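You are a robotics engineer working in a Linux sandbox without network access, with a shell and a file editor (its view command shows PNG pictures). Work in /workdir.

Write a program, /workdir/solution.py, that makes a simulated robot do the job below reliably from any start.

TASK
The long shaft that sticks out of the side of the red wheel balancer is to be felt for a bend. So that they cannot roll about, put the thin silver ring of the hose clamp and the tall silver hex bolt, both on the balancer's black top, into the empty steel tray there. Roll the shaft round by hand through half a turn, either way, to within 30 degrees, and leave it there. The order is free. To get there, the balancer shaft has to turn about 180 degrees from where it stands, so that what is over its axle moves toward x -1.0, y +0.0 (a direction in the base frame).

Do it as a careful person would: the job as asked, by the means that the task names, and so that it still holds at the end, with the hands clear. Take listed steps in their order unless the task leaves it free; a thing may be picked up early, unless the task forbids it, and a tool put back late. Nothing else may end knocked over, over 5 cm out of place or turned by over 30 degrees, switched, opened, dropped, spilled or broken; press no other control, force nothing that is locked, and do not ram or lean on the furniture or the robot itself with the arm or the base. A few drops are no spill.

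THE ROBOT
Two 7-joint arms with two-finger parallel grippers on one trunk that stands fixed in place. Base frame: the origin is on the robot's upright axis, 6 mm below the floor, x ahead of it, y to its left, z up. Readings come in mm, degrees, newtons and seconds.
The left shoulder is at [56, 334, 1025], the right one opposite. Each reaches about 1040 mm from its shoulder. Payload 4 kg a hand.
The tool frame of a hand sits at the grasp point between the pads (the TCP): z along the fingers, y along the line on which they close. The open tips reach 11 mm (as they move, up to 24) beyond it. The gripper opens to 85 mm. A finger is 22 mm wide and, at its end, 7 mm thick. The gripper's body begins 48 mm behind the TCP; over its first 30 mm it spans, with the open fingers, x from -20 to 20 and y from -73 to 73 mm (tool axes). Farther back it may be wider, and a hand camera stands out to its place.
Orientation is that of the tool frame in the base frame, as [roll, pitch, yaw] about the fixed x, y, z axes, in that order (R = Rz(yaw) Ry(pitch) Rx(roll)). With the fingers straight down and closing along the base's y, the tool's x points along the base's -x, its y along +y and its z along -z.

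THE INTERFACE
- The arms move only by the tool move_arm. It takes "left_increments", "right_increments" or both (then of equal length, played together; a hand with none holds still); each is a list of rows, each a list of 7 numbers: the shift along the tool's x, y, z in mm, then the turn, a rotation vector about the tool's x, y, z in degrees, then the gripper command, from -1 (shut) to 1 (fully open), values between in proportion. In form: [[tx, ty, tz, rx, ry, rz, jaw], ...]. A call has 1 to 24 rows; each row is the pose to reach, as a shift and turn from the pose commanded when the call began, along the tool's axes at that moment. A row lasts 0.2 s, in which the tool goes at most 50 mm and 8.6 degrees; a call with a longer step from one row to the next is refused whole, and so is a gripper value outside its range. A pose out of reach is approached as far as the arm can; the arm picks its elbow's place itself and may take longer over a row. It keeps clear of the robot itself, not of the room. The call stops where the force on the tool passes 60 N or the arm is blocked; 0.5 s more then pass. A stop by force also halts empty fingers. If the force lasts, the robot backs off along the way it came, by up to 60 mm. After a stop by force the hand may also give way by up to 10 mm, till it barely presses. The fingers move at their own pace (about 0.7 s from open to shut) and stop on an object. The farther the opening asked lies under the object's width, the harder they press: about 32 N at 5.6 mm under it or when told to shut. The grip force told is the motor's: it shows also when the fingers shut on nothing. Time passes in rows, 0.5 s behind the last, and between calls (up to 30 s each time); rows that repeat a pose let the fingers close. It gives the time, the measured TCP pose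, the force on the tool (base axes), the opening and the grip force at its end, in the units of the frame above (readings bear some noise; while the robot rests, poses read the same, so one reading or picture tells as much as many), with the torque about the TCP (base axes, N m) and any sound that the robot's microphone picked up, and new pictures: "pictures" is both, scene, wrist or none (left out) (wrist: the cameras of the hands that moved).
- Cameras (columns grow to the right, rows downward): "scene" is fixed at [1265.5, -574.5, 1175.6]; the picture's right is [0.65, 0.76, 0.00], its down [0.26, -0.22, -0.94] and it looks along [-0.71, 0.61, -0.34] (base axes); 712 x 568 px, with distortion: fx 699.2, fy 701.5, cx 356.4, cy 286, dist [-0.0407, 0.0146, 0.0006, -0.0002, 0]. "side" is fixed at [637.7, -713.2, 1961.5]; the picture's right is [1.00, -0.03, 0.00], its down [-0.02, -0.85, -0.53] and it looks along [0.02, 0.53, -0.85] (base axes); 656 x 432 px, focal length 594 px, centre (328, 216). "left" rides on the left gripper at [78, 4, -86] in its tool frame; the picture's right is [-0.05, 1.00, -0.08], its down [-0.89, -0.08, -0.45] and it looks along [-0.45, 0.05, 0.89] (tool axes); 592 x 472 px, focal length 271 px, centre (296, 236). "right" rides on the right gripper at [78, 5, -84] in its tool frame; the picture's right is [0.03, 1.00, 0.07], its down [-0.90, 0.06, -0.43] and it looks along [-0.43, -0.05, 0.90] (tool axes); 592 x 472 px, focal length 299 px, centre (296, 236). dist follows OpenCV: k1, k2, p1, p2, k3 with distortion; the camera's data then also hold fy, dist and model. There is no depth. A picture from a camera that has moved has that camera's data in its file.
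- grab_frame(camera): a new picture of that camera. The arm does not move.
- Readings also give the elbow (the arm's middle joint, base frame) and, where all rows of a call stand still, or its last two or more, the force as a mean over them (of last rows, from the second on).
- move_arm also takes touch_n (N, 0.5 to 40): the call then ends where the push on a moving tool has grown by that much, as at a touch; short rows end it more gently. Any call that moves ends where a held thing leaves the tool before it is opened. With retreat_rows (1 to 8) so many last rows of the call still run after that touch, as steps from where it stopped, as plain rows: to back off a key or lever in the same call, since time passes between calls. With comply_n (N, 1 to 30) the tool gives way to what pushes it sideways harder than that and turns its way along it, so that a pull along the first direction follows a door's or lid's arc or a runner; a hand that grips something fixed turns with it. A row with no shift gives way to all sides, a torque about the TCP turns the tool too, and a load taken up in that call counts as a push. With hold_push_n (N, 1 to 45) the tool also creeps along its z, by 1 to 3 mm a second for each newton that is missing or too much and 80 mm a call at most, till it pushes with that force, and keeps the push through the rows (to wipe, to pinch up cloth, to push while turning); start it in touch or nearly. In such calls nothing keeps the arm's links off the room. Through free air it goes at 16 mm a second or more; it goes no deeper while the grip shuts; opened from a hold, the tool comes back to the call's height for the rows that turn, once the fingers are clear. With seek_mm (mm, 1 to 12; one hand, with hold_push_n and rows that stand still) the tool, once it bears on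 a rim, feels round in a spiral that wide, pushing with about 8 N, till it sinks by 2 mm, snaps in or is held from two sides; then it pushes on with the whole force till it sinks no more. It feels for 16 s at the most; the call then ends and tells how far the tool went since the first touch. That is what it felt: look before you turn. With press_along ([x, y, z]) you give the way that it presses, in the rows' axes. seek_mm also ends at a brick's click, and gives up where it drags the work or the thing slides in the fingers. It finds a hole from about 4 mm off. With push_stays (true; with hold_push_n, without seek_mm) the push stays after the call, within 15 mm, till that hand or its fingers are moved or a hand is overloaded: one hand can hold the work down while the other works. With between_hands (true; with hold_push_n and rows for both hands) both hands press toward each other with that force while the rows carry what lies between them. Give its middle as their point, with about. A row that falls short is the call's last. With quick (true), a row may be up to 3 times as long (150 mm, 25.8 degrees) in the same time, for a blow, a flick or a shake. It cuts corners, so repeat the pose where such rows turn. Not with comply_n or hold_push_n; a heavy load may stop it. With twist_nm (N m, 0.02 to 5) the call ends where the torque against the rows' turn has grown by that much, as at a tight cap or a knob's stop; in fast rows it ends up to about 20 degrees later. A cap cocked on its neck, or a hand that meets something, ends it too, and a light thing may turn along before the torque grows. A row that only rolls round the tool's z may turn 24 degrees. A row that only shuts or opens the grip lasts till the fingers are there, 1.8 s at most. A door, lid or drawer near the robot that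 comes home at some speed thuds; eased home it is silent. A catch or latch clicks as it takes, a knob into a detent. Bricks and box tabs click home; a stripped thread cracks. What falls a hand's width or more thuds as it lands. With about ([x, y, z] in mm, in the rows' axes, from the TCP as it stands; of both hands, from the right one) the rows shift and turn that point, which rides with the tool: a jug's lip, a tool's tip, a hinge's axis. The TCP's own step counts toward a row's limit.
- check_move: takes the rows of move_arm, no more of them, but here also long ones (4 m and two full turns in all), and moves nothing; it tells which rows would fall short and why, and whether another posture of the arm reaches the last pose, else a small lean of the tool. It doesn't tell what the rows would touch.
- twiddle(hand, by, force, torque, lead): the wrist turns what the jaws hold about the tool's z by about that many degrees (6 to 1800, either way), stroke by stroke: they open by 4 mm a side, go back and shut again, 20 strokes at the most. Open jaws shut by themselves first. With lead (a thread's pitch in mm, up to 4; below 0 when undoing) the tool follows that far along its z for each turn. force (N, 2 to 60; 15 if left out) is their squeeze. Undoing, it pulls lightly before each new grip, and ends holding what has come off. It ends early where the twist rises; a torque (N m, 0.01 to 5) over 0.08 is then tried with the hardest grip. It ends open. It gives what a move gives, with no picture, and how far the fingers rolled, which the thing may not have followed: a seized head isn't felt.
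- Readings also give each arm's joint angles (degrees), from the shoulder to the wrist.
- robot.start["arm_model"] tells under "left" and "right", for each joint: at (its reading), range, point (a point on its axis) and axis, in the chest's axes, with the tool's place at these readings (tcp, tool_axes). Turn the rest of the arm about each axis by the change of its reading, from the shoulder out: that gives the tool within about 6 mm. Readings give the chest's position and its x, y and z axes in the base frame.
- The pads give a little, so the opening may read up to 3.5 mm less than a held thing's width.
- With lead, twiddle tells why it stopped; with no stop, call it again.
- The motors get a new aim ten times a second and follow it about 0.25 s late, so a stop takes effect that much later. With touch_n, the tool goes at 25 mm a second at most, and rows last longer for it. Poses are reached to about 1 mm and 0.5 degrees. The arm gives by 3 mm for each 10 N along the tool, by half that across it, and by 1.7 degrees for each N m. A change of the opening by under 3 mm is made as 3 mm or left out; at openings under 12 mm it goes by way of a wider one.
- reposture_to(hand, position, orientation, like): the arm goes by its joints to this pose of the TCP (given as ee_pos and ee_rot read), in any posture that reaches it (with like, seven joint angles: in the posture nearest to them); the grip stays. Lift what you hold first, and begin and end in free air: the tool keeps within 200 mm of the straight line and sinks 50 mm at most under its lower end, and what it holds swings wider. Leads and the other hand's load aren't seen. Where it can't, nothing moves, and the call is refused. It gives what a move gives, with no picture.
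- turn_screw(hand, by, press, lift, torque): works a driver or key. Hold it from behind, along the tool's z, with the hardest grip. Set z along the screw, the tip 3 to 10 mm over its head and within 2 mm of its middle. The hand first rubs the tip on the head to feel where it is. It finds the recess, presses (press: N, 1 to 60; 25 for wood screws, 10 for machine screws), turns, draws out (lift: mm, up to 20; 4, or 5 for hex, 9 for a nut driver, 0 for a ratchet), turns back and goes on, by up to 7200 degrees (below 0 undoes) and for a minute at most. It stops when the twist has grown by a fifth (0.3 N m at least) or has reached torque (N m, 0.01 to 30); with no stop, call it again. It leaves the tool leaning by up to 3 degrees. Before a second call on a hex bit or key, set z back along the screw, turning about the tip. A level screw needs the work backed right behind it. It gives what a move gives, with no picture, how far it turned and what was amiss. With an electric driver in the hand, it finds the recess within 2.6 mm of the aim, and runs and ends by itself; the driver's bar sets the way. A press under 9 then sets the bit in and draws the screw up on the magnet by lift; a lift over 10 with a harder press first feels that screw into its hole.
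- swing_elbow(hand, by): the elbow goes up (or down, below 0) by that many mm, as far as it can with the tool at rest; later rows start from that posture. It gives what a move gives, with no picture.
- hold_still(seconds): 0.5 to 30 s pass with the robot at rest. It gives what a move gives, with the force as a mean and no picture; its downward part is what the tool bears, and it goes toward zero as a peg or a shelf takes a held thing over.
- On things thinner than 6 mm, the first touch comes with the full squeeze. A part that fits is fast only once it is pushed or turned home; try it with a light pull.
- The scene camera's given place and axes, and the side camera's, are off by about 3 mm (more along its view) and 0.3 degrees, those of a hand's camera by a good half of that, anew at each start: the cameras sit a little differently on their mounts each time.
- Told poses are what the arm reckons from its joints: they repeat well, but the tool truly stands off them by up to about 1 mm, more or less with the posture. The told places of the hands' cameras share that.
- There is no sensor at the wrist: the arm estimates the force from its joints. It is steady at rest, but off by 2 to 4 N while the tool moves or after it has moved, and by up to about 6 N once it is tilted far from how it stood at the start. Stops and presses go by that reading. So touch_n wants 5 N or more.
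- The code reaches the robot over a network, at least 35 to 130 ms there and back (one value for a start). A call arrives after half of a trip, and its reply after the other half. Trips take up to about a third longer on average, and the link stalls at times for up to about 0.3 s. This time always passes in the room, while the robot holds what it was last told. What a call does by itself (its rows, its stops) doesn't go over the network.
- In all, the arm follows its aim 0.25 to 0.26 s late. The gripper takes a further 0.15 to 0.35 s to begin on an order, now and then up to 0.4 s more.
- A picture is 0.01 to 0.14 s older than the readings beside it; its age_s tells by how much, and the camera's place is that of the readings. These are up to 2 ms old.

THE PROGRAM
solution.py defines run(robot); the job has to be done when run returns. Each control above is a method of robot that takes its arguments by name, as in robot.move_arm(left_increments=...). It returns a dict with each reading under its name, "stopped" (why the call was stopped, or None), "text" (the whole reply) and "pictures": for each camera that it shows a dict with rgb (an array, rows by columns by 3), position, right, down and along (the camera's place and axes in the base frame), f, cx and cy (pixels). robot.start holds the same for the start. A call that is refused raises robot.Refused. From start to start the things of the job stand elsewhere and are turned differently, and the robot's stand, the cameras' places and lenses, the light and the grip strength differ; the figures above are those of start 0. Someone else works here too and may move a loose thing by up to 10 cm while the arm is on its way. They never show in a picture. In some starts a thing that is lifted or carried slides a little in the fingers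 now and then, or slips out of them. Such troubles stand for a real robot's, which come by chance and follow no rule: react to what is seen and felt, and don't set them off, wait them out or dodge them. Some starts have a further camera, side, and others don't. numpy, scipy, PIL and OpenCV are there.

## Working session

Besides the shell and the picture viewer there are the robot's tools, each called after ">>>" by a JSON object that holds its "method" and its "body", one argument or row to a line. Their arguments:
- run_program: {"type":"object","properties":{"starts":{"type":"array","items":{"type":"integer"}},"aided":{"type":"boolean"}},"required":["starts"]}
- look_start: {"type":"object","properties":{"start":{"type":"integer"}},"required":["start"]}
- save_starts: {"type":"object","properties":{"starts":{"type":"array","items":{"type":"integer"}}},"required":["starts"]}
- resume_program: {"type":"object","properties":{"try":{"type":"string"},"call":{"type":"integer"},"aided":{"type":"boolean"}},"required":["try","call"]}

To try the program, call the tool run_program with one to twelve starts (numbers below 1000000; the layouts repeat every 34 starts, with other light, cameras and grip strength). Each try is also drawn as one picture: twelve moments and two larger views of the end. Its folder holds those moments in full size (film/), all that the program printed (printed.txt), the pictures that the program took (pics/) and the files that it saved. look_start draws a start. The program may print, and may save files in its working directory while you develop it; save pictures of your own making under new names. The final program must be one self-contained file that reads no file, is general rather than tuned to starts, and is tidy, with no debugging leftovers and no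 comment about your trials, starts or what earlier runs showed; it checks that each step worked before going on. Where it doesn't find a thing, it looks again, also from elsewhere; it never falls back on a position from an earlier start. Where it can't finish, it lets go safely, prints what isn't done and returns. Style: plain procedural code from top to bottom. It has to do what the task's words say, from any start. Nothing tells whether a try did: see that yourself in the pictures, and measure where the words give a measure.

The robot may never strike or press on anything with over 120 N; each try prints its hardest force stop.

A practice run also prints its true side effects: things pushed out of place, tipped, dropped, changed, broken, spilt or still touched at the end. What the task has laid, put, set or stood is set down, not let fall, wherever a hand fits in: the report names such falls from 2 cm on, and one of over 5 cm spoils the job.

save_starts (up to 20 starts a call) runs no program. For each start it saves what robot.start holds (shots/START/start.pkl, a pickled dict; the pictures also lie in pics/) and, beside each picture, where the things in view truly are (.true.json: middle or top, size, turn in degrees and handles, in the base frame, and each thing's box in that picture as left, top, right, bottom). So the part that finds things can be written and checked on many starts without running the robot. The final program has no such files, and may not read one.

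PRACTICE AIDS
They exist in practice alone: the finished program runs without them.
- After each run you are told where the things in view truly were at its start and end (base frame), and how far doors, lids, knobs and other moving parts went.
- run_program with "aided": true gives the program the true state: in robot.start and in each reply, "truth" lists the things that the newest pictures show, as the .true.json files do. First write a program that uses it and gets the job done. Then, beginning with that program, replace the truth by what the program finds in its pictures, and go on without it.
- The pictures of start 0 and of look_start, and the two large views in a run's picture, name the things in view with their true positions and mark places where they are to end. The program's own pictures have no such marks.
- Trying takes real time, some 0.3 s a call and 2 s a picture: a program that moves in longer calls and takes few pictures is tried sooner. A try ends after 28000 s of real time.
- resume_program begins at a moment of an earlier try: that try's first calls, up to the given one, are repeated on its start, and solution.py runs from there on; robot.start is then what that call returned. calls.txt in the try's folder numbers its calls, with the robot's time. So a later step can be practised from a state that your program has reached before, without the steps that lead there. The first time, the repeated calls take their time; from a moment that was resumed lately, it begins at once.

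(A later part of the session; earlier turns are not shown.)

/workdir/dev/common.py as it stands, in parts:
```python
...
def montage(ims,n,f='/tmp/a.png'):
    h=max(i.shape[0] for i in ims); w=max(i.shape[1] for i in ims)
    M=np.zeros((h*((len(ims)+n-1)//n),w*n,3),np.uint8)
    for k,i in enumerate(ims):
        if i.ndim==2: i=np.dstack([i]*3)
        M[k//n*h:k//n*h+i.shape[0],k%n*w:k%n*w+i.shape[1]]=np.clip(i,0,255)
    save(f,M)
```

View /tmp/a.png

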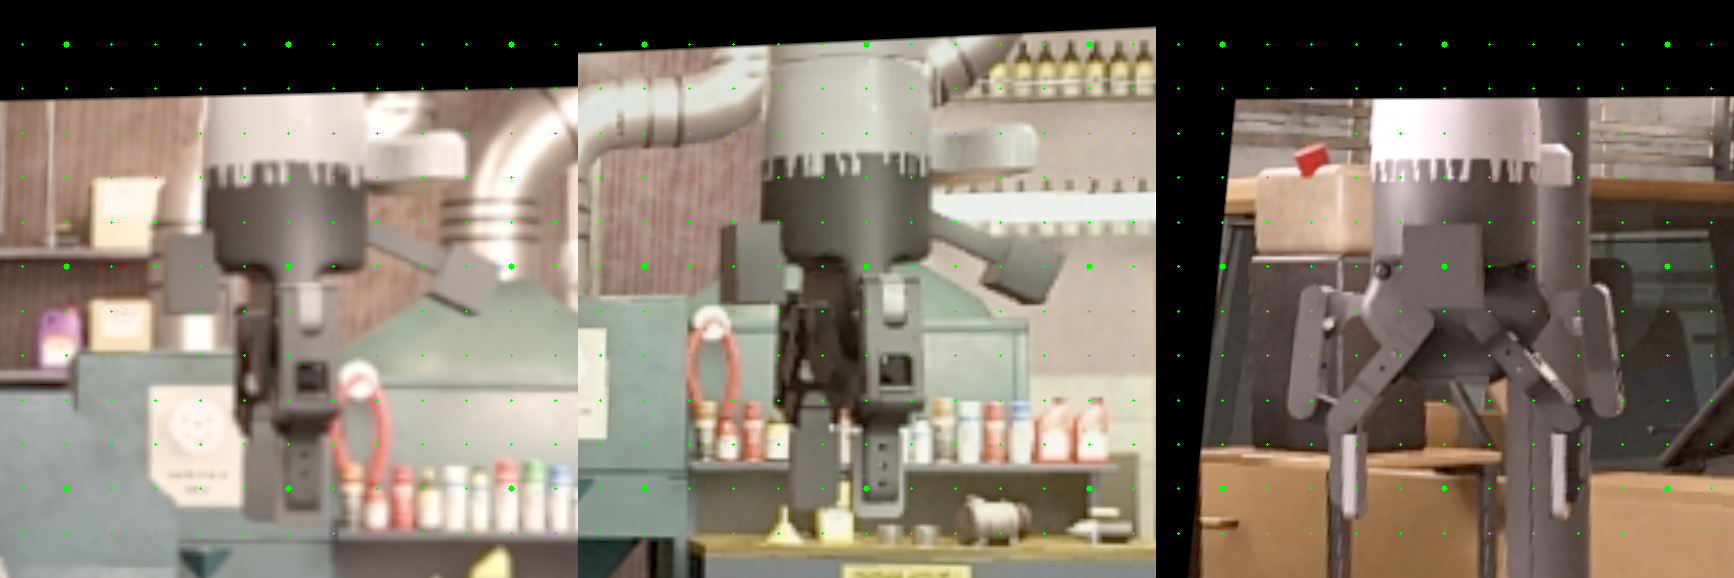

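```bash
cd /workdir; mkdir -p src; cat > src/a_head.py <<'E'
"""Put the bolt and the hose clamp into the tray, then roll the balancer's shaft half a turn.

Lengths are in mm and angles in degrees. Once the balancer is found, places are given in its
frame: the origin lies over the middle of the flange, level with the black top; x points to
the balancer's back, y from the flange into its body, and z up.
"""
from itertools import product
from types import SimpleNamespace

import cv2
import numpy as np
from scipy.spatial.transform import Rotation

UP = np.array([0.0, 0.0, 1.0])

# The robot.
HANDS = ("left", "right")
FULL_OPENING = 85.0
HAND_LENGTH = 310.0
WRIST_RANGE = (290.0, 718.0)
CAMERA_ON_HAND = np.array([78.0, 0.0, -85.0])

# The balancer's shape. A box is (x0, x1, y0, y1, z0, z1).
BODY = (-156, 495, 202, 790, -515, -99)
RIM_OUTSIDE = (-160, 492, 195, 792, 0, 20)
RIM_INSIDE = (-142, 474, 213, 774, 0, 20)
HOUSING = (70, 470, 545, 765, 0, 87)
DISPLAY = (335, 470, 455, 875, 195, 430)
SHAFT_Z = -87.0
SHAFT_RADIUS = 16.0
SHAFT_GRIP_Y = -150.0
FLANGE_RADIUS = 85.0

# The loose things' shapes.
TRAY_HEIGHT = 35.0
TRAY_FLOOR = 2.0
RING_HEIGHT = 12.0
BOLT_LENGTH = 58.0
BOLT_RADIUS = 6.0
HEAD_HEIGHT = 8.0
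HEAD_RADIUS = 10.0


class Trouble(Exception):
    """A step did not work out."""


# ---------------------------------------------------------------- geometry

def turn(axis, angle):
    return Rotation.from_euler(axis, angle, degrees=True).as_matrix()


def wrap(angle):
    return (angle + 180.0) % 360.0 - 180.0


def vectors(x, y, z):
    return np.stack(np.broadcast_arrays(x, y, z), axis=-1).astype(float)


def level(angle):
    """The level unit vector(s) with this heading."""
    return vectors(np.cos(np.radians(angle)), np.sin(np.radians(angle)), 0.0)


def heading_of(vector):
    return np.degrees(np.arctan2(vector[..., 1], vector[..., 0]))


def corners_of(box):
    return np.array(list(product(box[0:2], box[2:4], box[4:6])), float)


def tool_axes(heading, tilt):
    """Fingers down, then raised by tilt toward the heading, which is also the camera's side."""
    return turn("z", heading) @ turn("y", -tilt) @ np.diag([1.0, -1.0, -1.0])


def tip_reach(opening):
    """How far the finger tips stand beyond the TCP."""
    return np.sqrt(57.0 ** 2 - (opening / 2 - 6.0) ** 2) - 33.0


def hand_boxes(opening):
    """The hand and wrist as boxes in the tool frame."""
    half, tip = opening / 2, tip_reach(opening)
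    finger = [(-11, 11, half, half + 7, tip - 38, tip),
              (-8, 8, half + 7, half + 13, tip - 38, tip - 6),
              (-19, 19, half, half + 32, tip - 60, tip - 38),
              (-19, 19, 20, 52 + half / 2, -60, tip - 60),
              (-19, 19, 0, 73, -98, -60)]
    mirrored = [(x0, x1, -y1, -y0, z0, z1) for x0, x1, y0, y1, z0, z1 in finger]
    return finger + mirrored + [(-20, 20, -40, 40, -98, -48),
                                (-56, -36, -18, 18, -118, -80),
                                (60, 99, -22, 22, -114, -78),
                                (38, 80, -46, 46, -162, -138),
                                (-42, 42, -42, 42, -350, -98)]


def hand_points(opening):
    """Points on the hand's surface in the tool frame, densest on the fingers."""
    points = []
    for box in hand_boxes(opening):
        low, high = np.array(box[0::2], float), np.array(box[1::2], float)
        spacing = 4.0 if high[2] > 0 else 14.0
        grid = np.array(list(product(*(np.linspace(a, b, int((b - a) / spacing) + 2)
                                       for a, b in zip(low, high)))))
        points.append(grid[((grid == low) | (grid == high)).any(axis=1)])
    return np.vstack(points)


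def solid(box, place=(0, 0, 0), yaw=0.0):
    return SimpleNamespace(low=np.array(box[0::2], float), high=np.array(box[1::2], float),
                           place=np.array(place, float), axes=turn("z", yaw))


def walls(inside, thickness, place=(0, 0, 0), yaw=0.0):
    x0, x1, y0, y1, z0, z1 = inside
    sides = [(x0 - thickness, x0, y0, y1), (x1, x1 + thickness, y0, y1),
             (x0, x1, y0 - thickness, y0), (x0, x1, y1, y1 + thickness)]
    return [solid((*side, z0, z1), place, yaw) for side in sides]


def balancer_solids():
    return [solid(HOUSING), solid(DISPLAY)] + walls(RIM_INSIDE, 18)


def clearance(points, solids):
    """The least distance from the points to the solids; below 0 if one lies inside."""
    least = np.inf
    for item in solids:
        local = (points - item.place) @ item.axes
        out = np.maximum(item.low - local, local - item.high)
        distance = np.linalg.norm(np.maximum(out, 0), axis=-1) + np.minimum(out.max(axis=-1), 0)
        least = min(least, distance.min())
    return least


E
cat > src/b_move.py <<'E'
# ---------------------------------------------------------------- moving

def tool_pose(job, hand):
    axes = turn("xyz", job.reading[hand + "_ee_rot"])
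    return (job.reading[hand + "_ee_pos"] - job.origin) @ job.axes, job.axes.T @ axes


def grip_width(job, hand):
    return job.reading[hand + "_gripper_width"]


def shoulder_in_base(job, hand):
    start = job.robot.start
    return np.add(start["chest position"], start["arm_model"][hand]["point"][1])


def shoulder(job, hand):
    return (shoulder_in_base(job, hand) - job.origin) @ job.axes


def nearest_hand(job, place):
    return min(HANDS, key=lambda hand: np.linalg.norm(shoulder(job, hand) - place))


def strain(job, hand, place, axes):
    """0 for a pose in easy reach, 1 at the end of the arm's range, more beyond it."""
    span = np.linalg.norm(place - HAND_LENGTH * axes[:, 2] - shoulder(job, hand))
    return max(0.0, 1 + (WRIST_RANGE[0] - span) / 50, 1 + (span - WRIST_RANGE[1]) / 50)


def follow(job, hand, poses, **options):
    """Play the poses as rows. Returns why the arm stopped early, or None."""
    jaw = 2 * job.opening[hand] / FULL_OPENING - 1
    base_place, base_axes = tool_pose(job, hand)
    for first in range(0, len(poses), 24):
        part = poses[first:first + 24]
        rows = [[*((place - base_place) @ base_axes),
                 *Rotation.from_matrix(base_axes.T @ axes).as_rotvec(degrees=True), jaw]
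                for place, axes in part]
        options[hand + "_increments"] = np.round(rows, 4).tolist()
        job.reading = job.robot.move_arm(**options)
        if job.reading["stopped"]:
            return job.reading["stopped"]
        base_place, base_axes = part[-1]
    return None


def eased(rows):
    """Shares of a way that start and end softly, in steps of at most 1 / rows."""
    count = int(rows * np.pi / 2) + 2
    return (1 - np.cos(np.pi * np.arange(1, count + 1) / count)) / 2


def move(job, hand, place, axes, step=45.0):
    """Go straight to a pose through free air, and check the arrival."""
    for _ in range(3):
        start, start_axes = tool_pose(job, hand)
        swing = Rotation.from_matrix(axes @ start_axes.T).as_rotvec()
        rows = max(np.linalg.norm(place - start) / step, np.degrees(np.linalg.norm(swing)) / 8)
        stopped = follow(job, hand, [(start + share * (place - start),
                                      Rotation.from_rotvec(share * swing).as_matrix() @ start_axes)
                                     for share in eased(rows)])
        if stopped:
            raise Trouble(f"the {hand} arm was stopped: {stopped}")
        reached, reached_axes = tool_pose(job, hand)
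        if np.linalg.norm(reached - place) < 3 and np.abs(reached_axes - axes).max() < 0.03:
            return
    raise Trouble(f"the {hand} arm falls short of its aim")


def lower_to_touch(job, hand, depth):
    """Sink slowly by at most this depth. Tells whether something was touched."""
    place, axes = tool_pose(job, hand)
    poses = [(place - sunk * UP, axes) for sunk in np.arange(1.5, depth, 1.5)]
    return follow(job, hand, poses, touch_n=6) is not None


def set_opening(job, hand, opening):
    job.opening[hand] = opening
    follow(job, hand, [tool_pose(job, hand)] * 3)


def rise(job, hand, height):
    """Go straight up to this height, if the hand is lower."""
    place, axes = tool_pose(job, hand)
    if place[2] < height - 3:
        move(job, hand, vectors(place[0], place[1], height), axes, step=30)


def swing_to(job, hand, place, axes):
    """Go to a pose high in free air by the joints, to end with the elbow up and a plain wrist."""
    way = place - HAND_LENGTH * axes[:, 2] - shoulder(job, hand)
    sense = job.robot.start["arm_model"][hand]["axis"][0][2]
    roll = wrap(heading_of(axes[:, 0]) - heading_of(way))
    like = [sense * heading_of(job.axes @ way), 25, 0, 95, 0, 50, sense * roll]
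    job.reading = job.robot.reposture_to(
        hand=hand, position=(job.axes @ place + job.origin).tolist(),
        orientation=Rotation.from_matrix(job.axes @ axes).as_euler("xyz", degrees=True).tolist(),
        like=[float(angle) for angle in like])
    if job.reading["stopped"]:
        raise Trouble(f"the {hand} arm was stopped: {job.reading['stopped']}")


def park(job, hand):
    """Bring the hand high up before its own shoulder, clear of the work and the other arm."""
    place = shoulder(job, hand) + np.array([380.0, 0.0, 50.0]) @ job.axes
    if np.linalg.norm(place - tool_pose(job, hand)[0]) > 5:
        swing_to(job, hand, place, job.axes.T @ tool_axes(0, 10))


E
cat > src/c_look.py <<'E'
# ---------------------------------------------------------------- pictures

def look(job, camera):
    return job.robot.grab_frame(camera=camera)["pictures"][camera]


def look_at(job, hand, target, height, aside=0.0, back=0.0):
    """Picture a place from this height, standing back farther where reach or room demand it."""
    target = vectors(target[0], target[1], 0)
    heading = heading_of(target - shoulder(job, hand))
    body = hand_points(job.opening[hand])
    for extra, lean in product((0, 25, -25, 50, -50, 75, -75, 100, 130, 160, 200, 250), (16, 24, 32, 8)):
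        distance = back + extra
        axes = tool_axes(heading, np.degrees(np.arctan2(distance, height)) + lean)
        eye = target - distance * level(heading) + aside * level(heading + 90) + height * UP
        place = eye - axes @ CAMERA_ON_HAND
        if strain(job, hand, place, axes) < 0.7 and clearance(place + body @ axes.T, balancer_solids()) > 20:
            move(job, hand, place, axes)
            return [look(job, hand)]
    return []


def survey(job):
    """Picture the whole top, each part of it from several sides."""
    hand = take_turn(job, nearest_hand(job, vectors(100, 480, 0)))
    views = []
    for target in ((-70, 300), (-70, 500), (-70, 700), (20, 620), (140, 470), (270, 400), (140, 290)):
        views += look_at(job, hand, target, 300)
    return views


def look_closely(job, hand, place):
    views = []
    for aside, back in ((70, 20), (-70, 20), (0, 70)):
        views += look_at(job, hand, place, 220, aside, back)
    return views


def take_turn(job, hand):
    """Get the other arm out of this one's way."""
    other = HANDS[1 - HANDS.index(hand)]
    rise(job, other, 180)
    park(job, other)
    return hand


E
cat > src/e_handle.py <<'E'
# ---------------------------------------------------------------- putting things away

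def tray_solids(tray):
    inside = (-tray.length / 2 + 2, tray.length / 2 - 2, -tray.width / 2 + 2, tray.width / 2 - 2, 0, tray.height)
    return walls(inside, 3, tray.place, tray.yaw)


def thing_solid(thing):
    if thing.name == "hose clamp":
        box = (-thing.radius, thing.radius + 8, -thing.radius, thing.radius, 0, RING_HEIGHT)
    elif thing.upright:
        box = (-HEAD_RADIUS, HEAD_RADIUS, -HEAD_RADIUS, HEAD_RADIUS, 0, BOLT_LENGTH)
    else:
        box = (-BOLT_LENGTH / 2, BOLT_LENGTH / 2, -HEAD_RADIUS, HEAD_RADIUS, 0, 2 * HEAD_RADIUS)
    return solid(box, thing.place, thing.yaw)


def solids_round(job, thing):
    """All that the hand must keep clear of while it handles this thing."""
    others = [thing_solid(other) for other in job.things.values() if other and other.name != thing.name]
    return balancer_solids() + tray_solids(job.tray) + others


def in_tray(tray, place):
    x, y, _ = np.abs((place - tray.place) @ turn("z", tray.yaw))
    return x < tray.length / 2 and y < tray.width / 2


def low_grip(point, heading, tilt, width, opening, cost):
    """A grip on a flat thing: the pads' lowest corners end on the top, just behind the point."""
    axes = tool_axes(heading, tilt)
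    corner = point - np.interp(tilt, (0, 15, 30, 55), (11, 9, 6, 2)) * level(heading)
    place = corner - axes @ (-11, 0, tip_reach(width))
    return SimpleNamespace(place=place, axes=axes, heading=heading, tilt=tilt, width=width,
                           opening=opening, way_in=UP, low=True, cost=cost)


def possible_grips(thing, bearing):
    grips = []
    tilts = range(0, 66, 5)
    if thing.name == "hose clamp":
        for heading, tilt in product(bearing + np.arange(-100, 101, 10), tilts):
            from_screw = [abs(wrap(heading + side - thing.yaw)) for side in (90, -90)]
            if min(from_screw) > 60:
                grips.append(low_grip(thing.place, heading, tilt, 2 * thing.radius,
                                      2 * thing.radius + 13, (90 - min(from_screw)) / 15))
            for side, angle in zip((90, -90), from_screw):
                if angle > 85:
                    wall = thing.place + (thing.radius - 4) * level(heading + side)
                    grips.append(low_grip(wall, heading, tilt, 4.0, 21.0, 4.0))
    elif thing.upright:
        for heading, tilt in product(bearing + np.arange(-90, 91, 10), tilts):
            axes = tool_axes(heading, tilt)
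            pads = thing.place + np.interp(tilt, (30, 55), (38, 44)) * UP
            grips.append(SimpleNamespace(place=pads - 8 * axes[:, 2], axes=axes, heading=heading, tilt=tilt,
                                         width=2 * BOLT_RADIUS, opening=40.0, way_in=-axes[:, 2],
                                         low=False, cost=0.0))
    else:
        for heading, tilt in product((thing.yaw, thing.yaw + 180), tilts):
            if abs(wrap(heading - bearing)) < 120:
                grips.append(low_grip(thing.place, heading, tilt, 2 * BOLT_RADIUS, 32.0, 0.0))
    return grips


def plan_grip(job, hand, thing, views):
    """The grip in reach that leaves the most room round the hand, or None."""
    bearing = heading_of(thing.place - shoulder(job, hand))
    solids = solids_round(job, thing)
    grips = possible_grips(thing, bearing)
    bodies = {opening: hand_points(opening) for opening in {grip.opening for grip in grips}}
    best, best_merit = None, -np.inf
    for grip in grips:
        effort = max(strain(job, hand, grip.place + lift * UP, grip.axes) for lift in (0, 70))
        cost = grip.cost + 4 * effort + abs(grip.tilt - 5) / 10 + abs(wrap(grip.heading - bearing)) / 40
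        if effort > 1 or 12 - cost <= best_merit:
            continue
        body = grip.place + bodies[grip.opening] @ grip.axes.T
        room = min(clearance(body + back * grip.way_in, solids) for back in (0, 20, 45, 70))
        merit = min(room, 12) - cost - (10 * clutter(views, grip, thing) if grip.low else 0)
        if room > 1 and merit > best_merit:
            best, best_merit = grip, merit
    return best


def plan_setting_down(job, hand, thing, grip):
    """The tool pose that stands the held thing on a roomy spot of the tray's floor."""
    tray, solids = job.tray, solids_round(job, thing)
    body = hand_points(grip.opening)
    options = []
    for along, across, swing in product((-0.22, -0.11, 0, 0.11, 0.22), (-0.12, 0, 0.12), range(-60, 61, 20)):
        spot = tray.place + turn("z", tray.yaw) @ (along * tray.length, across * tray.width, TRAY_FLOOR)
        axes = tool_axes(heading_of(spot - shoulder(job, hand)) + swing, grip.tilt)
        place = spot + axes @ grip.axes.T @ (grip.place - thing.place)
        effort = max(strain(job, hand, place + lift * UP, axes) for lift in (0, 100))
        room = min(clearance(place + body @ axes.T, solids), clearance(spot, solids) - 28)
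        if effort <= 1 and room > 3:
            merit = min(room, 22) - 6 * effort - abs(swing) / 20 + 25 * abs(along)
            options.append((merit - np.linalg.norm(spot - thing.place) / 200, spot, place, axes))
    if not options:
        raise Trouble(f"there is no room for the {thing.name} in the tray")
    return max(options, key=lambda option: option[0])[1:]


def check_hold(job, hand, thing, grip):
    if not max(grip.width - 7, 0.8) < grip_width(job, hand) < grip.width + 11:
        raise Trouble(f"the {thing.name} is not in the fingers")


def pick_up(job, hand, thing, grip):
    set_opening(job, hand, grip.opening)
    if grip.low:
        move(job, hand, grip.place + 18 * UP, grip.axes, step=20)
        growth = (tip_reach(grip.width) - tip_reach(grip.opening)) * -grip.axes[2, 2]
        if not lower_to_touch(job, hand, 30) or tool_pose(job, hand)[0][2] > grip.place[2] - growth + 5:
            raise Trouble(f"the fingers did not come down beside the {thing.name}")
        grip.place[2] = tool_pose(job, hand)[0][2] + growth + 1.5
        move(job, hand, grip.place + 2 * UP, grip.axes, step=5)
    move(job, hand, grip.place, grip.axes, step=15)
    set_opening(job, hand, max(grip.width - 9, 0))
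    check_hold(job, hand, thing, grip)


def carry_to_tray(job, hand, thing, grip):
    """Carry the held thing just over the tray's wall, and set it down inside."""
    lift = (job.tray.height + 14) * UP
    move(job, hand, grip.place + lift, grip.axes, step=15)
    check_hold(job, hand, thing, grip)
    for _ in range(3):
        spot, place, axes = plan_setting_down(job, hand, thing, grip)
        move(job, hand, place + lift, axes, step=25)
        check_hold(job, hand, thing, grip)
        if not tray_has_moved(job, hand):
            break
    else:
        raise Trouble("the tray does not stay in its place")
    move(job, hand, place + 20 * UP, axes, step=10)
    if not lower_to_touch(job, hand, 32):
        raise Trouble(f"the {thing.name} did not meet the tray's floor")
    set_opening(job, hand, grip.opening)
    move(job, hand, place + 70 * UP, axes, step=15)
    thing.place = spot


def put_away(job, name):
    thing = job.things[name]
    hand = take_turn(job, nearest_hand(job, thing.place))
    views = look_closely(job, hand, thing.place)
    thing = job.things[name] = find_thing(views, name)
    grip = plan_grip(job, hand, thing, views)
    move(job, hand, grip.place + 70 * grip.way_in, grip.axes)
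    views.append(look(job, hand))
    thing = job.things[name] = find_thing(views, name)
    grip = plan_grip(job, hand, thing, views)
    move(job, hand, grip.place + 70 * grip.way_in, grip.axes)
    log(name, vars(grip))
    pick_up(job, hand, thing, grip)
    carry_to_tray(job, hand, thing, grip)
    job.opening[hand] = FULL_OPENING
    rise(job, hand, 130)
    look_closely(job, hand, thing.place)


E
cat > src/f_shaft.py <<'E'
# ---------------------------------------------------------------- rolling the shaft

def look_at_shaft(job, hand):
    views = []
    for eye, heading, tilt in (((-130, -150, 110), 15, 50), ((20, -150, 130), 15, 15)):
        axes = tool_axes(heading, tilt)
        move(job, hand, eye - axes @ CAMERA_ON_HAND, axes)
        views.append(look(job, hand))
    return views


def stroke(job, hand, place, angle):
    """Grip the shaft from above, roll it by this angle (its top toward the front) and let go."""
    heading = 90 if heading_of(place - shoulder(job, hand)) > 0 else -90
    begin, end = (0, angle) if angle > 0 else (-angle, 0)

    def pose(lean, back=-5.0):
        axes = turn("y", -lean) @ tool_axes(heading, 0)
        return place - back * axes[:, 2], axes

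    job.opening[hand] = 60
    move(job, hand, *pose(begin, 50))
    move(job, hand, *pose(begin), step=15)
    set_opening(job, hand, 0)
    stopped = follow(job, hand, [pose(begin + share * (end - begin)) for share in eased(abs(angle) / 5)])
    set_opening(job, hand, 60)
    move(job, hand, *pose(end, 50), step=15)
    job.opening[hand] = FULL_OPENING


def roll_shaft(job):
    place = vectors(0, SHAFT_GRIP_Y, SHAFT_Z)
    hand = take_turn(job, nearest_hand(job, place))
    rise(job, hand, 180)
    swing_to(job, hand, place + (-100, 0, 270), tool_axes(0, 20))
    look_at_shaft(job, hand)
    for _ in range(3):
        stroke(job, hand, place, 60)
        look_at_shaft(job, hand)


E
cat > src/g_run.py <<'E'
def run(robot):
    job = SimpleNamespace(robot=robot, reading=robot.start, origin=np.zeros(3), axes=np.eye(3),
                          opening=dict.fromkeys(HANDS, FULL_OPENING), tray=None, things={})
    DEV['job'] = job
    for hand in HANDS:
        park(job, hand)
    [look(job, c) for c in ('left', 'right', 'scene')]
    find_balancer(job)
    views = survey(job)
    job.tray = find_tray(views)
    job.things = {name: find_thing(views, name) for name in ("bolt", "hose clamp")}
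    for name in job.things:
        try:
            put_away(job, name)
        except Trouble as e:
            print(e)
            for hand in HANDS:
                set_opening(job, hand, min(85, grip_width(job, hand) + 12)); rise(job, hand, 130)
                job.opening[hand] = 85
    roll_shaft(job)
E
cat > src/d_stub.py <<'E'
def tget(n): return [x for x in DEV['truth'] if n in x['name']][0]
def tloc(x):
    job=DEV['job']; p=(np.array(x['centre'])-job.origin)@job.axes; p[2]=0
    return p, x['yaw']-heading_of(job.axes[:,0])
def find_balancer(job):
    a=np.array(tget('shaft')['axis']); job.axes=turn('z',heading_of(a)+90); job.origin=np.array(tget('shaft')['pivot'])+[0,0,87]
def find_tray(views):
    x=tget('tray'); p,yaw=tloc(x); return SimpleNamespace(place=p,yaw=yaw,length=x['size'][0],width=x['size'][1],height=x['size'][2])
def find_thing(views,name):
    x=tget(name); p,yaw=tloc(x)
    if name=='bolt': return SimpleNamespace(name=name,place=p,yaw=yaw,upright=True)
    return SimpleNamespace(name=name,place=p-4*level(yaw),yaw=yaw,radius=x['size'][1]/2)
def clutter(*a): return 0
def tray_has_moved(job,hand):
    look(job,hand); look(job,'scene'); old=job.tray; job.tray=find_tray(0); return np.linalg.norm(old.place-job.tray.place)>8

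E
cat > src/z_dev.py <<'E'


import pickle as _pk, time as _time
DEV = {'truth': None, 'views': []}
def log(*a):
    with open('log.txt', 'a') as f, np.printoptions(precision=1, suppress=True, linewidth=200): print(*a, file=f)
class _Spy:
    def __init__(s, r): s.r = r; s.start = r.start; s.Refused = r.Refused; s.n = 0; s.last = r.start; s.see(r.start)
    def see(s, g):
        t = g.get('truth')
        if t: DEV['truth'] = t['things'] if isinstance(t, dict) else t
    def __getattr__(s, name):
        def call(**k):
            import sys
            who = []; f = sys._getframe(1)
            while f and f.f_code.co_name != 'run': who.append(f.f_code.co_name); f = f.f_back
            who = '<'.join(who)
            try: g = getattr(s.r, name)(**k)
            except s.r.Refused as e: log('REFUSED', name, who, e); raise
            s.n += 1; s.see(g)
            if name == 'grab_frame':
                p = dict(g['pictures'][k['camera']]); p['rgb'] = cv2.imencode('.png', p['rgb'])[1]
                job = DEV.get('job')
                DEV['views'].append(dict(n=s.n, who=who, cam=k['camera'], pic=p, reading={a: b for a, b in s.last.items() if a not in ('pictures', 'arm_model')}, truth=g.get('truth'), frame=job and (job.origin, job.axes)))
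                log(s.n, 'PIC', k['camera'], who, [(x['name'][-5:], x['centre'], x.get('now', x.get('tilt'))) for x in DEV['truth'] or [] if x['name'][-4:] in ('lamp', 'tray', 'bolt', 'haft')])
            elif name != 'check_move':
                s.last = g; h = k.get('hand') or ('left' if 'left_increments' in k else 'right')
                extra = [l for l in g['text'].split('\n') if not l.startswith(('left', 'right', 'chest', 'time_s'))]
                log(s.n, g['time_s'], h[0], who.replace('follow<', ''), g[h + '_ee_pos'], 'F', g[h + '_wrist_force'], 'w', g[h + '_gripper_width'], g[h + '_grip_force'], 'q', [round(a) for a in g[h + '_joint angles']], g['stopped'] or '', extra or '')
            return g
        return call
_run = run
_park = park
def park(job, hand):
    DEV['job'] = job
    return _park(job, hand)
def run(robot):
    t = _time.process_time()
    try: _run(_Spy(robot))
    finally:
        log('cpu', _time.process_time() - t)
        _pk.dump((robot.start, DEV['views']), open('views.pkl', 'wb'))
E
cat src/{a_head,b_move,c_look,d_stub,e_handle,f_shaft,g_run,z_dev}.py > solution.py; python3 -c "import solution"; df -h /workdir | tail -1
```

```text
/dev/vda        252G  1.9G   80G   3% /
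```

>>> {"method": "run_program", "body": {
  "starts": [0,2,7,13],
  "aided": true
}}

```text
start 0: the program crashed; ended at 191 s after 106 calls; force stops 0; side effects: none; picture: runs/005_start0/film.png
truly, at the start (base frame, mm): hose clamp middle [871.0, 145.0, 774.0], turned 178.0 degrees; parts tray middle [647.0, 134.0, 785.0], turned 100.0 degrees; M12 x 50 hex bolt middle [901.0, 4.0, 796.0], turned 136.0 degrees; balancer shaft middle [662.0, -283.0, 681.0], turned to -0.0 degrees (shut 0.0, open 360.0)
truly, at the end (base frame, mm): hose clamp middle [639.0, 159.0, 778.0], turned -176.0 degrees; parts tray middle [647.0, 134.0, 785.0], turned 100.0 degrees; M12 x 50 hex bolt middle [675.0, 87.0, 800.0], turned 136.0 degrees; balancer shaft middle [662.0, -283.0, 680.0], turned to 115.9 degrees (shut 0.0, open 360.0); wheel weight middle [623.0, 336.0, 774.0], turned -11.0 degrees; wheel weight middle [622.0, 288.0, 774.0], turned 3.0 degrees; wheel weight middle [642.0, 381.0, 774.0], turned 6.0 degrees; wheel weight middle [629.0, 423.0, 774.0], turned 5.0 degrees; pin punch middle [814.0, -29.0, 773.0], turned 11.0 degrees
truly, parts that move: balancer shaft turns from 0 (shut) to 360 (open) degrees: -0 at the start, -0 to 115.9 on the way, 115.9 at the end; balancer calibrate button slides from 0 (shut) to 4 (open) mm: -0 at the start, -0 to -0 on the way, -0 at the end; balancer spin button slides from 0 (shut) to 4 (open) mm: -0 at the start, -0 to -0 on the way, -0 at the end; balancer mode switch turns from 0 (shut) to 90 (open) degrees: 0 at the start, 0 to 0 on the way, 0 at the end
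Traceback (most recent call last):
  File "solution.py", line 573, in run
    try: _run(_Spy(robot))
         ~~~~^^^^^^^^^^^^^
  File "solution.py", line 534, in run
    roll_shaft(job)
    ~~~~~~~~~~^^^^^
  File "solution.py", line 511, in roll_shaft
    stroke(job, hand, place, 60)
    ~~~~~~^^^^^^^^^^^^^^^^^^^^^^
  File "solution.py", line 495, in stroke
    move(job, hand, *pose(begin, 50))
    ~~~~^^^^^^^^^^^^^^^^^^^^^^^^^^^^^
  File "solution.py", line 207, in move
    raise Trouble(f"the {hand} arm falls short of its aim")
<run_path>.Trouble: the right arm falls short of its aim

start 2: the program crashed; ended at 41 s after 25 calls; force stops 0; side effects: none; picture: runs/005_start2/film.png
truly, at the start (base frame, mm): hose clamp middle [605.0, -413.0, 770.0], turned -177.0 degrees; parts tray middle [453.0, -535.0, 782.0], turned 38.0 degrees; M12 x 50 hex bolt middle [784.0, -616.0, 793.0], turned 172.0 degrees; balancer shaft middle [208.0, -834.0, 677.0], turned to -0.0 degrees (shut 0.0, open 360.0); wheel weight middle [623.0, -238.0, 770.0], turned -38.0 degrees; wheel weight middle [588.0, -292.0, 770.0], turned -37.0 degrees; wheel weight middle [554.0, -319.0, 770.0], turned -51.0 degrees; wheel weight middle [496.0, -343.0, 771.0], turned -31.0 degrees; pin punch middle [503.0, -698.0, 770.0], turned 13.0 degrees
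truly, at the end (base frame, mm): hose clamp middle [605.0, -413.0, 770.0], turned -177.0 degrees; parts tray middle [453.0, -535.0, 782.0], turned 38.0 degrees; M12 x 50 hex bolt middle [784.0, -616.0, 793.0], turned 172.0 degrees; balancer shaft middle [208.0, -834.0, 677.0], turned to -0.0 degrees (shut 0.0, open 360.0); pin punch middle [503.0, -698.0, 770.0], turned 13.0 degrees; wheel weight middle [796.0, -691.0, 770.0], turned -25.0 degrees; wheel weight middle [702.0, -776.0, 770.0], turned -58.0 degrees; wheel weight middle [760.0, -750.0, 770.0], turned -22.0 degrees; balancer spin button middle [837.0, -636.0, 1021.0], slid to -0.0 (shut 0.0, open 4.0); wheel weight middle [554.0, -319.0, 770.0], turned -51.0 degrees; wheel weight middle [496.0, -343.0, 771.0], turned -31.0 degrees; wheel weight middle [588.0, -292.0, 770.0], turned -37.0 degrees; balancer calibrate button middle [887.0, -574.0, 1021.0], slid to -0.0 (shut 0.0, open 4.0); wheel weight middle [657.0, -844.0, 770.0], turned -30.0 degrees; wheel weight middle [623.0, -238.0, 770.0], turned -38.0 degrees; balancer mode switch middle [948.0, -494.0, 1022.0], turned to 0.0 degrees (shut 0.0, open 90.0)
truly, parts that move: balancer shaft turns from 0 (shut) to 360 (open) degrees: -0 at the start, -0 to -0 on the way, -0 at the end; balancer calibrate button slides from 0 (shut) to 4 (open) mm: -0 at the start, -0 to -0 on the way, -0 at the end; balancer spin button slides from 0 (shut) to 4 (open) mm: -0 at the start, -0 to -0 on the way, -0 at the end; balancer mode switch turns from 0 (shut) to 90 (open) degrees: 0 at the start, 0 to 0 on the way, 0 at the end; balancer power switch turns from 0 (shut) to 90 (open) degrees: -0 at the start, -0 to -0 on the way, -0 at the end
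Traceback (most recent call last):
  File "solution.py", line 573, in run
    try: _run(_Spy(robot))
         ~~~~^^^^^^^^^^^^^
  File "solution.py", line 528, in run
    put_away(job, name)
    ~~~~~~~~^^^^^^^^^^^
  File "solution.py", line 461, in put_away
    move(job, hand, grip.place + 70 * grip.way_in, grip.axes)
                    ^^^^^^^^^^
AttributeError: 'NoneType' object has no attribute 'place'

start 7: the program crashed; ended at 156 s after 88 calls; force stops 0; side effects: apron is still touched; picture: runs/005_start7/film.png
truly, at the start (base frame, mm): hose clamp middle [690.0, 655.0, 763.0], turned -179.0 degrees; parts tray middle [649.0, 329.0, 776.0], turned 98.0 degrees; M12 x 50 hex bolt middle [841.0, 390.0, 786.0], turned -142.0 degrees; balancer shaft middle [679.0, -92.0, 670.0], turned to -0.0 degrees (shut 0.0, open 360.0); wheel weight middle [572.0, 488.0, 764.0], turned 7.0 degrees; wheel weight middle [577.0, 538.0, 764.0], turned -8.0 degrees; wheel weight middle [561.0, 588.0, 764.0], turned 4.0 degrees; wheel weight middle [568.0, 633.0, 764.0], turned 3.0 degrees
truly, at the end (base frame, mm): hose clamp middle [631.0, 613.0, 763.0], turned 179.0 degrees; parts tray middle [649.0, 329.0, 776.0], turned 98.0 degrees; M12 x 50 hex bolt middle [660.0, 389.0, 790.0], turned -152.0 degrees; balancer shaft middle [679.0, -92.0, 670.0], turned to 114.7 degrees (shut 0.0, open 360.0); wheel weight middle [572.0, 488.0, 764.0], turned 7.0 degrees; wheel weight middle [577.0, 538.0, 764.0], turned -8.0 degrees; wheel weight middle [561.0, 588.0, 764.0], turned 4.0 degrees
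truly, parts that move: balancer shaft turns from 0 (shut) to 360 (open) degrees: -0 at the start, -0 to 114.7 on the way, 114.7 at the end; balancer calibrate button slides from 0 (shut) to 4 (open) mm: -0 at the start, -0 to -0 on the way, -0 at the end; balancer spin button slides from 0 (shut) to 4 (open) mm: -0 at the start, -0 to -0 on the way, -0 at the end; balancer mode switch turns from 0 (shut) to 90 (open) degrees: -0 at the start, -0 to -0 on the way, -0 at the end; balancer power switch turns from 0 (shut) to 90 (open) degrees: 0 at the start, 0 to 0 on the way, 0 at the end
the hose clamp is not in the fingers
Traceback (most recent call last):
  File "solution.py", line 573, in run
    try: _run(_Spy(robot))
         ~~~~^^^^^^^^^^^^^
  File "solution.py", line 534, in run
    roll_shaft(job)
    ~~~~~~~~~~^^^^^
  File "solution.py", line 512, in roll_shaft
    look_at_shaft(job, hand)
    ~~~~~~~~~~~~~^^^^^^^^^^^
  File "solution.py", line 480, in look_at_shaft
    move(job, hand, eye - axes @ CAMERA_ON_HAND, axes)
    ~~~~^^^^^^^^^^^^^^^^^^^^^^^^^^^^^^^^^^^^^^^^^^^^^^
  File "solution.py", line 203, in move
    raise Trouble(f"the {hand} arm was stopped: {stopped}")
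<run_path>.Trouble: the right arm was stopped: stopped in row 10 (right hand): the arm was blocked (upper arm on something outside); the commanded pose is now the measured one

start 13: the program ran to its end; ended at 172 s after 97 calls; force stops 0; side effects: none; picture: runs/005_start13/film.png
truly, at the start (base frame, mm): hose clamp middle [215.0, 753.0, 774.0], turned -90.0 degrees; parts tray middle [316.0, 580.0, 785.0], turned 138.0 degrees; M12 x 50 hex bolt middle [412.0, 736.0, 796.0], turned -119.0 degrees; balancer shaft middle [644.0, 295.0, 680.0], turned to -0.0 degrees (shut 0.0, open 360.0); wheel weight middle [143.0, 629.0, 774.0], turned 44.0 degrees; wheel weight middle [115.0, 674.0, 774.0], turned 37.0 degrees; wheel weight middle [84.0, 719.0, 774.0], turned 54.0 degrees; wheel weight middle [61.0, 761.0, 774.0], turned 50.0 degrees; balancer calibrate button middle [436.0, 993.0, 1024.0], slid to -0.0 (shut 0.0, open 4.0); balancer spin button middle [494.0, 938.0, 1024.0], slid to -0.0 (shut 0.0, open 4.0)
truly, at the end (base frame, mm): hose clamp middle [215.0, 753.0, 774.0], turned -90.0 degrees; parts tray middle [316.0, 580.0, 785.0], turned 138.0 degrees; M12 x 50 hex bolt middle [290.0, 631.0, 800.0], turned -117.0 degrees; balancer shaft middle [644.0, 295.0, 680.0], turned to 175.0 degrees (shut 0.0, open 360.0)
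truly, parts that move: balancer shaft turns from 0 (shut) to 360 (open) degrees: -0 at the start, -0 to 175 on the way, 175 at the end; balancer calibrate button slides from 0 (shut) to 4 (open) mm: -0 at the start, -0 to -0 on the way, -0 at the end; balancer spin button slides from 0 (shut) to 4 (open) mm: -0 at the start, -0 to -0 on the way, -0 at the end; balancer mode switch turns from 0 (shut) to 90 (open) degrees: -0 at the start, -0 to -0 on the way, -0 at the end
the fingers did not come down beside the hose clamp
```

```bash
cd /workdir; f(){ grep -v PIC $1 | sed -E 's/<put_away|<roll_shaft|<survey|<look_closely//; s/, / /g; s/look_at_shaft/LS/; s/carry_to_tray/carry/' | grep -E '^[0-9]'; }; f runs/005_start7/log.txt | cut -c1-230 | tail -n +8; grep PIC runs/005_start7/log.txt | grep -o "^[0-9]* \|'clamp', [^)]*" | paste - - | uniq -f1;  f runs/005_start13/log.txt | grep -A2 -B2 "touch<pick" | cut -c1-400; grep -A3 "^hose" runs/005_start13/log.txt | tail -4 | cut -c1-200
```

```text
16 29.6 l move<look_at [880.0 329.5 945.7] F [-1.2 -0.6 -0.5] w 85.3 0.0 q [-4 59 -13 37 13 56 -4]  
18 32.4 l move<look_at [756.1 221.7 953.4] F [-0.1 -0.9 0.3] w 85.3 0.0 q [2 49 -16 52 14 64 -6]  
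20 35.9 l move<look_at<put_away [702.6 449.1 863.1] F [-0.5 0.2 0.4] w 85.3 0.0 q [-14 41 1 112 21 -24 -13]  
22 38.3 l move<look_at<put_away [783.9 316.4 870.1] F [-0.4 -0.1 1.1] w 85.3 0.1 q [-1 51 -5 64 8 44 -11]  
24 39.7 l move<look_at<put_away [753.0 384.3 863.3] F [-0.7 -0.8 0.2] w 85.3 0.1 q [-8 44 -5 88 11 15 -8]  
26 42.3 l move [809.7 382.5 866.2] F [-0.7 -0.5 -0.1] w 85.3 0.1 q [-2 53 0 61 7 42 -16]  
28 44.5 l move [808.5 382.0 864.8] F [-0.3 0.4 0.3] w 85.3 0.1 q [-2 53 1 61 7 41 -16]  
29 46.4 l set_opening<pick_up [808.5 382.0 864.8] F [-0.3 0.3 0.3] w 40.0 0.0 q [-2 53 1 61 7 41 -16]  
30 48.8 l move<pick_up [837.9 388.3 802.0] F [-0.7 0.2 0.3] w 40.0 0.0 q [-2 62 1 56 7 38 -16]  
31 50.5 l set_opening<pick_up [837.8 388.3 801.8] F [-0.7 0.2 0.3] w 11.9 17.0 q [-2 62 1 56 7 38 -16]  
32 52.5 l move<carry [838.0 389.1 853.6] F [-1.4 0.8 -3.2] w 11.9 16.9 q [-2 58 1 53 6 44 -15]  
33 55.9 l move<carry [657.2 387.6 856.0] F [-0.8 0.5 -0.6] w 11.9 16.5 q [-9 37 -5 99 8 20 -7]  
36 57.8 l move<carry [656.3 388.3 823.7] F [-0.6 0.1 1.4] w 11.9 17.3 q [-9 40 -4 101 9 15 -6]  
37 61.7 l lower_to_touch<carry [656.3 388.0 806.0] F [-2.2 -0.6 0.5] w 11.9 16.5 q [-8 42 -4 101 9 12 -7] stopped in row 17 (left hand): the force on the tool changed by as much as was asked; the commanded pose now lies on the row
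38 63.2 l set_opening<carry [656.4 388.0 806.0] F [-1.9 -0.6 0.4] w 40.0 0.1 q [-8 42 -4 101 9 12 -7]  
39 65.6 l move<carry [656.4 387.8 874.6] F [-0.5 0.2 -1.3] w 40.0 0.0 q [-9 35 -5 99 8 21 -6]  
40 67.0 l move<rise [656.1 387.8 886.7] F [-2.1 -0.2 -1.3] w 85.3 0.0 q [-9 34 -5 98 8 23 -6]  
41 68.6 l move<look_at<put_away [592.4 453.0 869.1] F [0.5 0.0 -0.2] w 85.3 0.1 q [-24 32 -12 104 6 23 5]  
43 70.5 l move<look_at<put_away [604.3 312.9 869.1] F [-1.6 0.8 -1.1] w 85.3 0.1 q [3 31 0 105 8 23 -15]  
45 72.0 l move<look_at<put_away [572.6 380.0 862.7] F [-1.1 1.0 -0.3] w 85.3 0.1 q [-6 28 1 124 12 -6 -11]  
47 75.0 l move<look_at<put_away [606.8 689.6 870.9] F [-2.5 -1.3 -0.4] w 85.3 0.0 q [-43 43 -15 82 13 35 -2]  
49 76.8 l move<look_at<put_away [669.7 563.9 869.0] F [0.4 1.8 -0.8] w 85.3 0.1 q [-24 43 -7 82 14 35 -18]  
51 78.4 l move<look_at<put_away [615.9 616.5 863.6] F [-1.2 -0.5 -0.3] w 85.3 0.1 q [-32 37 -6 103 18 7 -15]  
53 81.6 l move [688.2 638.6 852.2] F [-1.6 1.5 -0.2] w 85.3 0.1 q [-42 58 -30 57 22 57 20]  
55 83.7 l move [689.3 640.0 853.0] F [-0.6 0.2 -0.7] w 85.3 0.1 q [-42 58 -30 58 22 56 20]  
56 85.9 l set_opening<pick_up [689.3 640.0 852.9] F [-0.5 0.3 -0.7] w 21.6 0.0 q [-42 58 -30 58 22 56 20]  
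57 87.7 l move<pick_up [688.3 638.7 801.0] F [-0.4 0.5 1.5] w 21.6 0.1 q [-42 61 -29 60 22 50 20]  
58 91.5 l lower_to_touch<pick_up [688.7 639.8 784.0] F [-0.2 -0.6 0.5] w 21.6 0.0 q [-42 62 -29 61 22 49 20] stopped in row 16 (left hand): the force on the tool changed by as much as was asked; the commanded pose now lies on the 
59 92.6 l move<pick_up [688.3 638.4 787.9] F [-0.9 1.1 -0.9] w 21.6 0.0 q [-42 62 -29 60 22 50 21]  
60 93.5 l move<pick_up [688.1 639.9 785.1] F [-1.0 0.0 -0.2] w 21.6 0.1 q [-42 62 -28 61 23 48 20]  
61 95.3 l set_opening<pick_up [688.0 639.9 785.2] F [-0.9 0.0 -0.1] w 0.0 18.9 q [-42 62 -28 61 23 48 20]  
62 96.8 l set_opening [688.0 639.9 785.2] F [-1.0 -0.1 -0.1] w 11.9 0.2 q [-42 62 -28 61 22 48 20]  
63 98.8 l move<rise [689.0 639.9 887.3] F [-1.2 1.1 -0.8] w 11.9 0.0 q [-41 55 -30 55 20 60 22]  
64 100.0 r set_opening [444.5 -333.1 1074.6] F [-0.4 -2.7 -0.4] w 85.3 0.0 q [-10 4 -10 98 0 68 0]  
65 101.8 l move<rise<take_turn [688.6 639.8 937.1] F [-1.6 0.4 -2.2] w 85.3 0.1 q [-41 53 -30 50 18 67 22]  
66 104.8 l swing_to<park<park<take_turn [441.7 335.3 1074.8] F [-0.5 1.3 -0.1] w 85.3 0.1 q [-23 4 -23 99 2 68 -1]  
67 107.1 r swing_to [584.8 -235.7 939.5] F [-2.1 -1.1 0.3] w 85.3 0.0 q [5 24 -10 100 13 37 -20]  
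68 109.8 r move<LS [569.5 -233.0 752.9] F [-2.3 -1.0 -0.8] w 85.3 0.0 q [10 56 6 136 13 -63 -3]  
70 112.4 r move<LS [654.6 -246.5 785.0] F [-0.6 -1.0 0.3] w 85.3 0.0 q [-6 49 -20 90 24 30 -9]  
72 116.2 r move<stroke [684.8 -231.5 719.4] F [-1.5 -2.5 0.2] w 60.1 0.0 q [-6 69 -37 61 40 61 62]  
73 118.2 r move<stroke [684.8 -231.9 665.3] F [0.9 -2.2 2.3] w 60.5 0.1 q [-6 74 -36 60 42 57 60]  
74 120.1 r set_opening<stroke [685.3 -232.1 665.2] F [0.7 -2.0 1.5] w 31.3 23.8 q [-6 74 -36 60 42 57 61]  
75 125.1 r stroke [687.7 -231.2 667.6] F [-5.9 0.8 -5.1] w 31.3 24.0 q [50 90 49 113 -3 -58 28]  
76 127.7 r set_opening<stroke [687.7 -231.2 667.6] F [-3.3 0.1 -2.7] w 60.1 0.0 q [50 90 49 113 -3 -58 28]  
77 129.6 r move<stroke [643.0 -234.5 695.3] F [0.0 -0.4 -3.2] w 60.1 0.1 q [53 88 48 123 -4 -65 28]  
78 133.8 r move<LS [569.9 -232.8 752.5] F [-1.3 -0.3 -2.1] w 85.3 0.0 q [22 58 22 136 18 -67 -18]  
80 136.8 r move<LS [653.8 -246.5 783.9] F [-1.2 -0.3 -0.8] w 85.3 0.0 q [-15 54 -38 89 47 37 -26]  
82 140.6 r move<stroke [685.1 -231.2 720.2] F [-0.2 -1.7 0.9] w 60.1 0.1 q [-11 74 -52 61 54 67 55]  
83 142.5 r move<stroke [684.5 -232.6 664.5] F [1.9 -1.4 1.9] w 60.1 0.0 q [-10 79 -50 60 57 63 54]  
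84 144.3 r set_opening<stroke [685.5 -232.4 665.0] F [3.0 -0.3 -0.6] w 31.0 23.7 q [-10 79 -50 60 57 63 54]  
85 149.2 r stroke [688.6 -230.4 667.7] F [0.4 2.1 -1.8] w 31.0 23.9 q [-16 86 -39 110 172 73 -47]  
86 150.9 r set_opening<stroke [688.5 -231.9 667.2] F [-3.1 0.4 -0.9] w 60.5 0.1 q [-16 86 -38 110 172 73 -47]  
87 152.9 r move<stroke [641.0 -233.1 695.4] F [-0.1 -0.2 -2.4] w 60.8 0.1 q [-16 84 -39 121 171 82 -49]  
88 156.2 r move<LS [611.7 -213.8 728.0] F [-1.8 -0.7 -2.5] w 85.3 0.0 q [-23 84 -52 127 164 78 -69] stopped in row 10 (right hand): the arm was blocked (upper arm on something outside); the commanded pose is now the measured one [
3 	'clamp', [690.0, 655.0, 763.0], 0
69 	'clamp', [631.0, 613.0, 763.0], 0
56 79.0 l set_opening<pick_up [200.6 766.2 863.0] F [0.8 0.0 -0.1] w 21.1 0.1 q [-70 27 8 110 -15 34 38]  
57 80.7 l move<pick_up [199.6 765.6 809.8] F [0.5 -0.6 0.9] w 21.1 0.0 q [-72 34 5 113 -17 26 41]  
58 82.7 l lower_to_touch<pick_up [199.7 765.0 804.7] F [0.2 -1.6 1.6] w 21.1 0.2 q [-72 34 5 113 -17 25 42] stopped in row 7 (left hand): the force on the tool changed by as much as was asked; the commanded pose now lies on the row's line as far along as the tool got ["stopped in row 7 (left hand): the force on the tool changed by as much as was asked; the commanded pose now lies on the row's line
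59 84.3 l set_opening [199.8 765.0 804.7] F [0.3 -1.4 1.1] w 33.1 0.2 q [-72 34 5 113 -17 25 42]  
60 86.1 l move<rise [200.2 765.8 896.7] F [0.9 0.5 -0.1] w 33.1 0.1 q [-69 24 9 108 -13 40 37]  
hose clamp {'place': array([ 37.7, 635.3,  25.4]), 'axes': array([[ 1. ,  0. ,  0.2],
       [ 0. , -1. ,  0. ],
       [ 0.2,  0. , -1. ]]), 'heading': np.float64(2.7696803886141623), 'tilt': 10, 'width': 4.0, 'opening': 21.0, 'way_in': array([0., 0., 1.]), 'low': True, 'cost': 4.0}
56 79.0 l set_opening<pick_up<put_away [200.6, 766.2, 863.0] F [0.8, 0.0, -0.1] w 21.1 0.1 q [-70, 27, 8, 110, -15, 34, 38]  
```

```bash
cd /workdir; ls runs/005_start7/film; cd dev; cat >> common.py <<'E'
def V(d):
    s,v=views(d)
    for x in v: x['pic']['rgb']=cv2.imdecode(x['pic']['rgb'],1)
    return s,v
E
python3 -c "
from common import *
a=[x for x in V('005_start7')[1] if x['n']==54]+[x for x in V('005_start13')[1] if x['who']=='look<put_away'][-1:]+[x for x in V('005_start0')[1] if 'tray_has' in x['who'] and x['cam']!='scene'][-1:]
montage([255*(x['pic']['rgb']/255)**.7 for x in a],3)"
```

```text
00_0s.png
01_16s.png
02_30s.png
03_42s.png
04_56s.png
05_62s.png
06_82s.png
07_94s.png
08_105s.png
09_120s.png
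10_144s.png
11_156s.png
```

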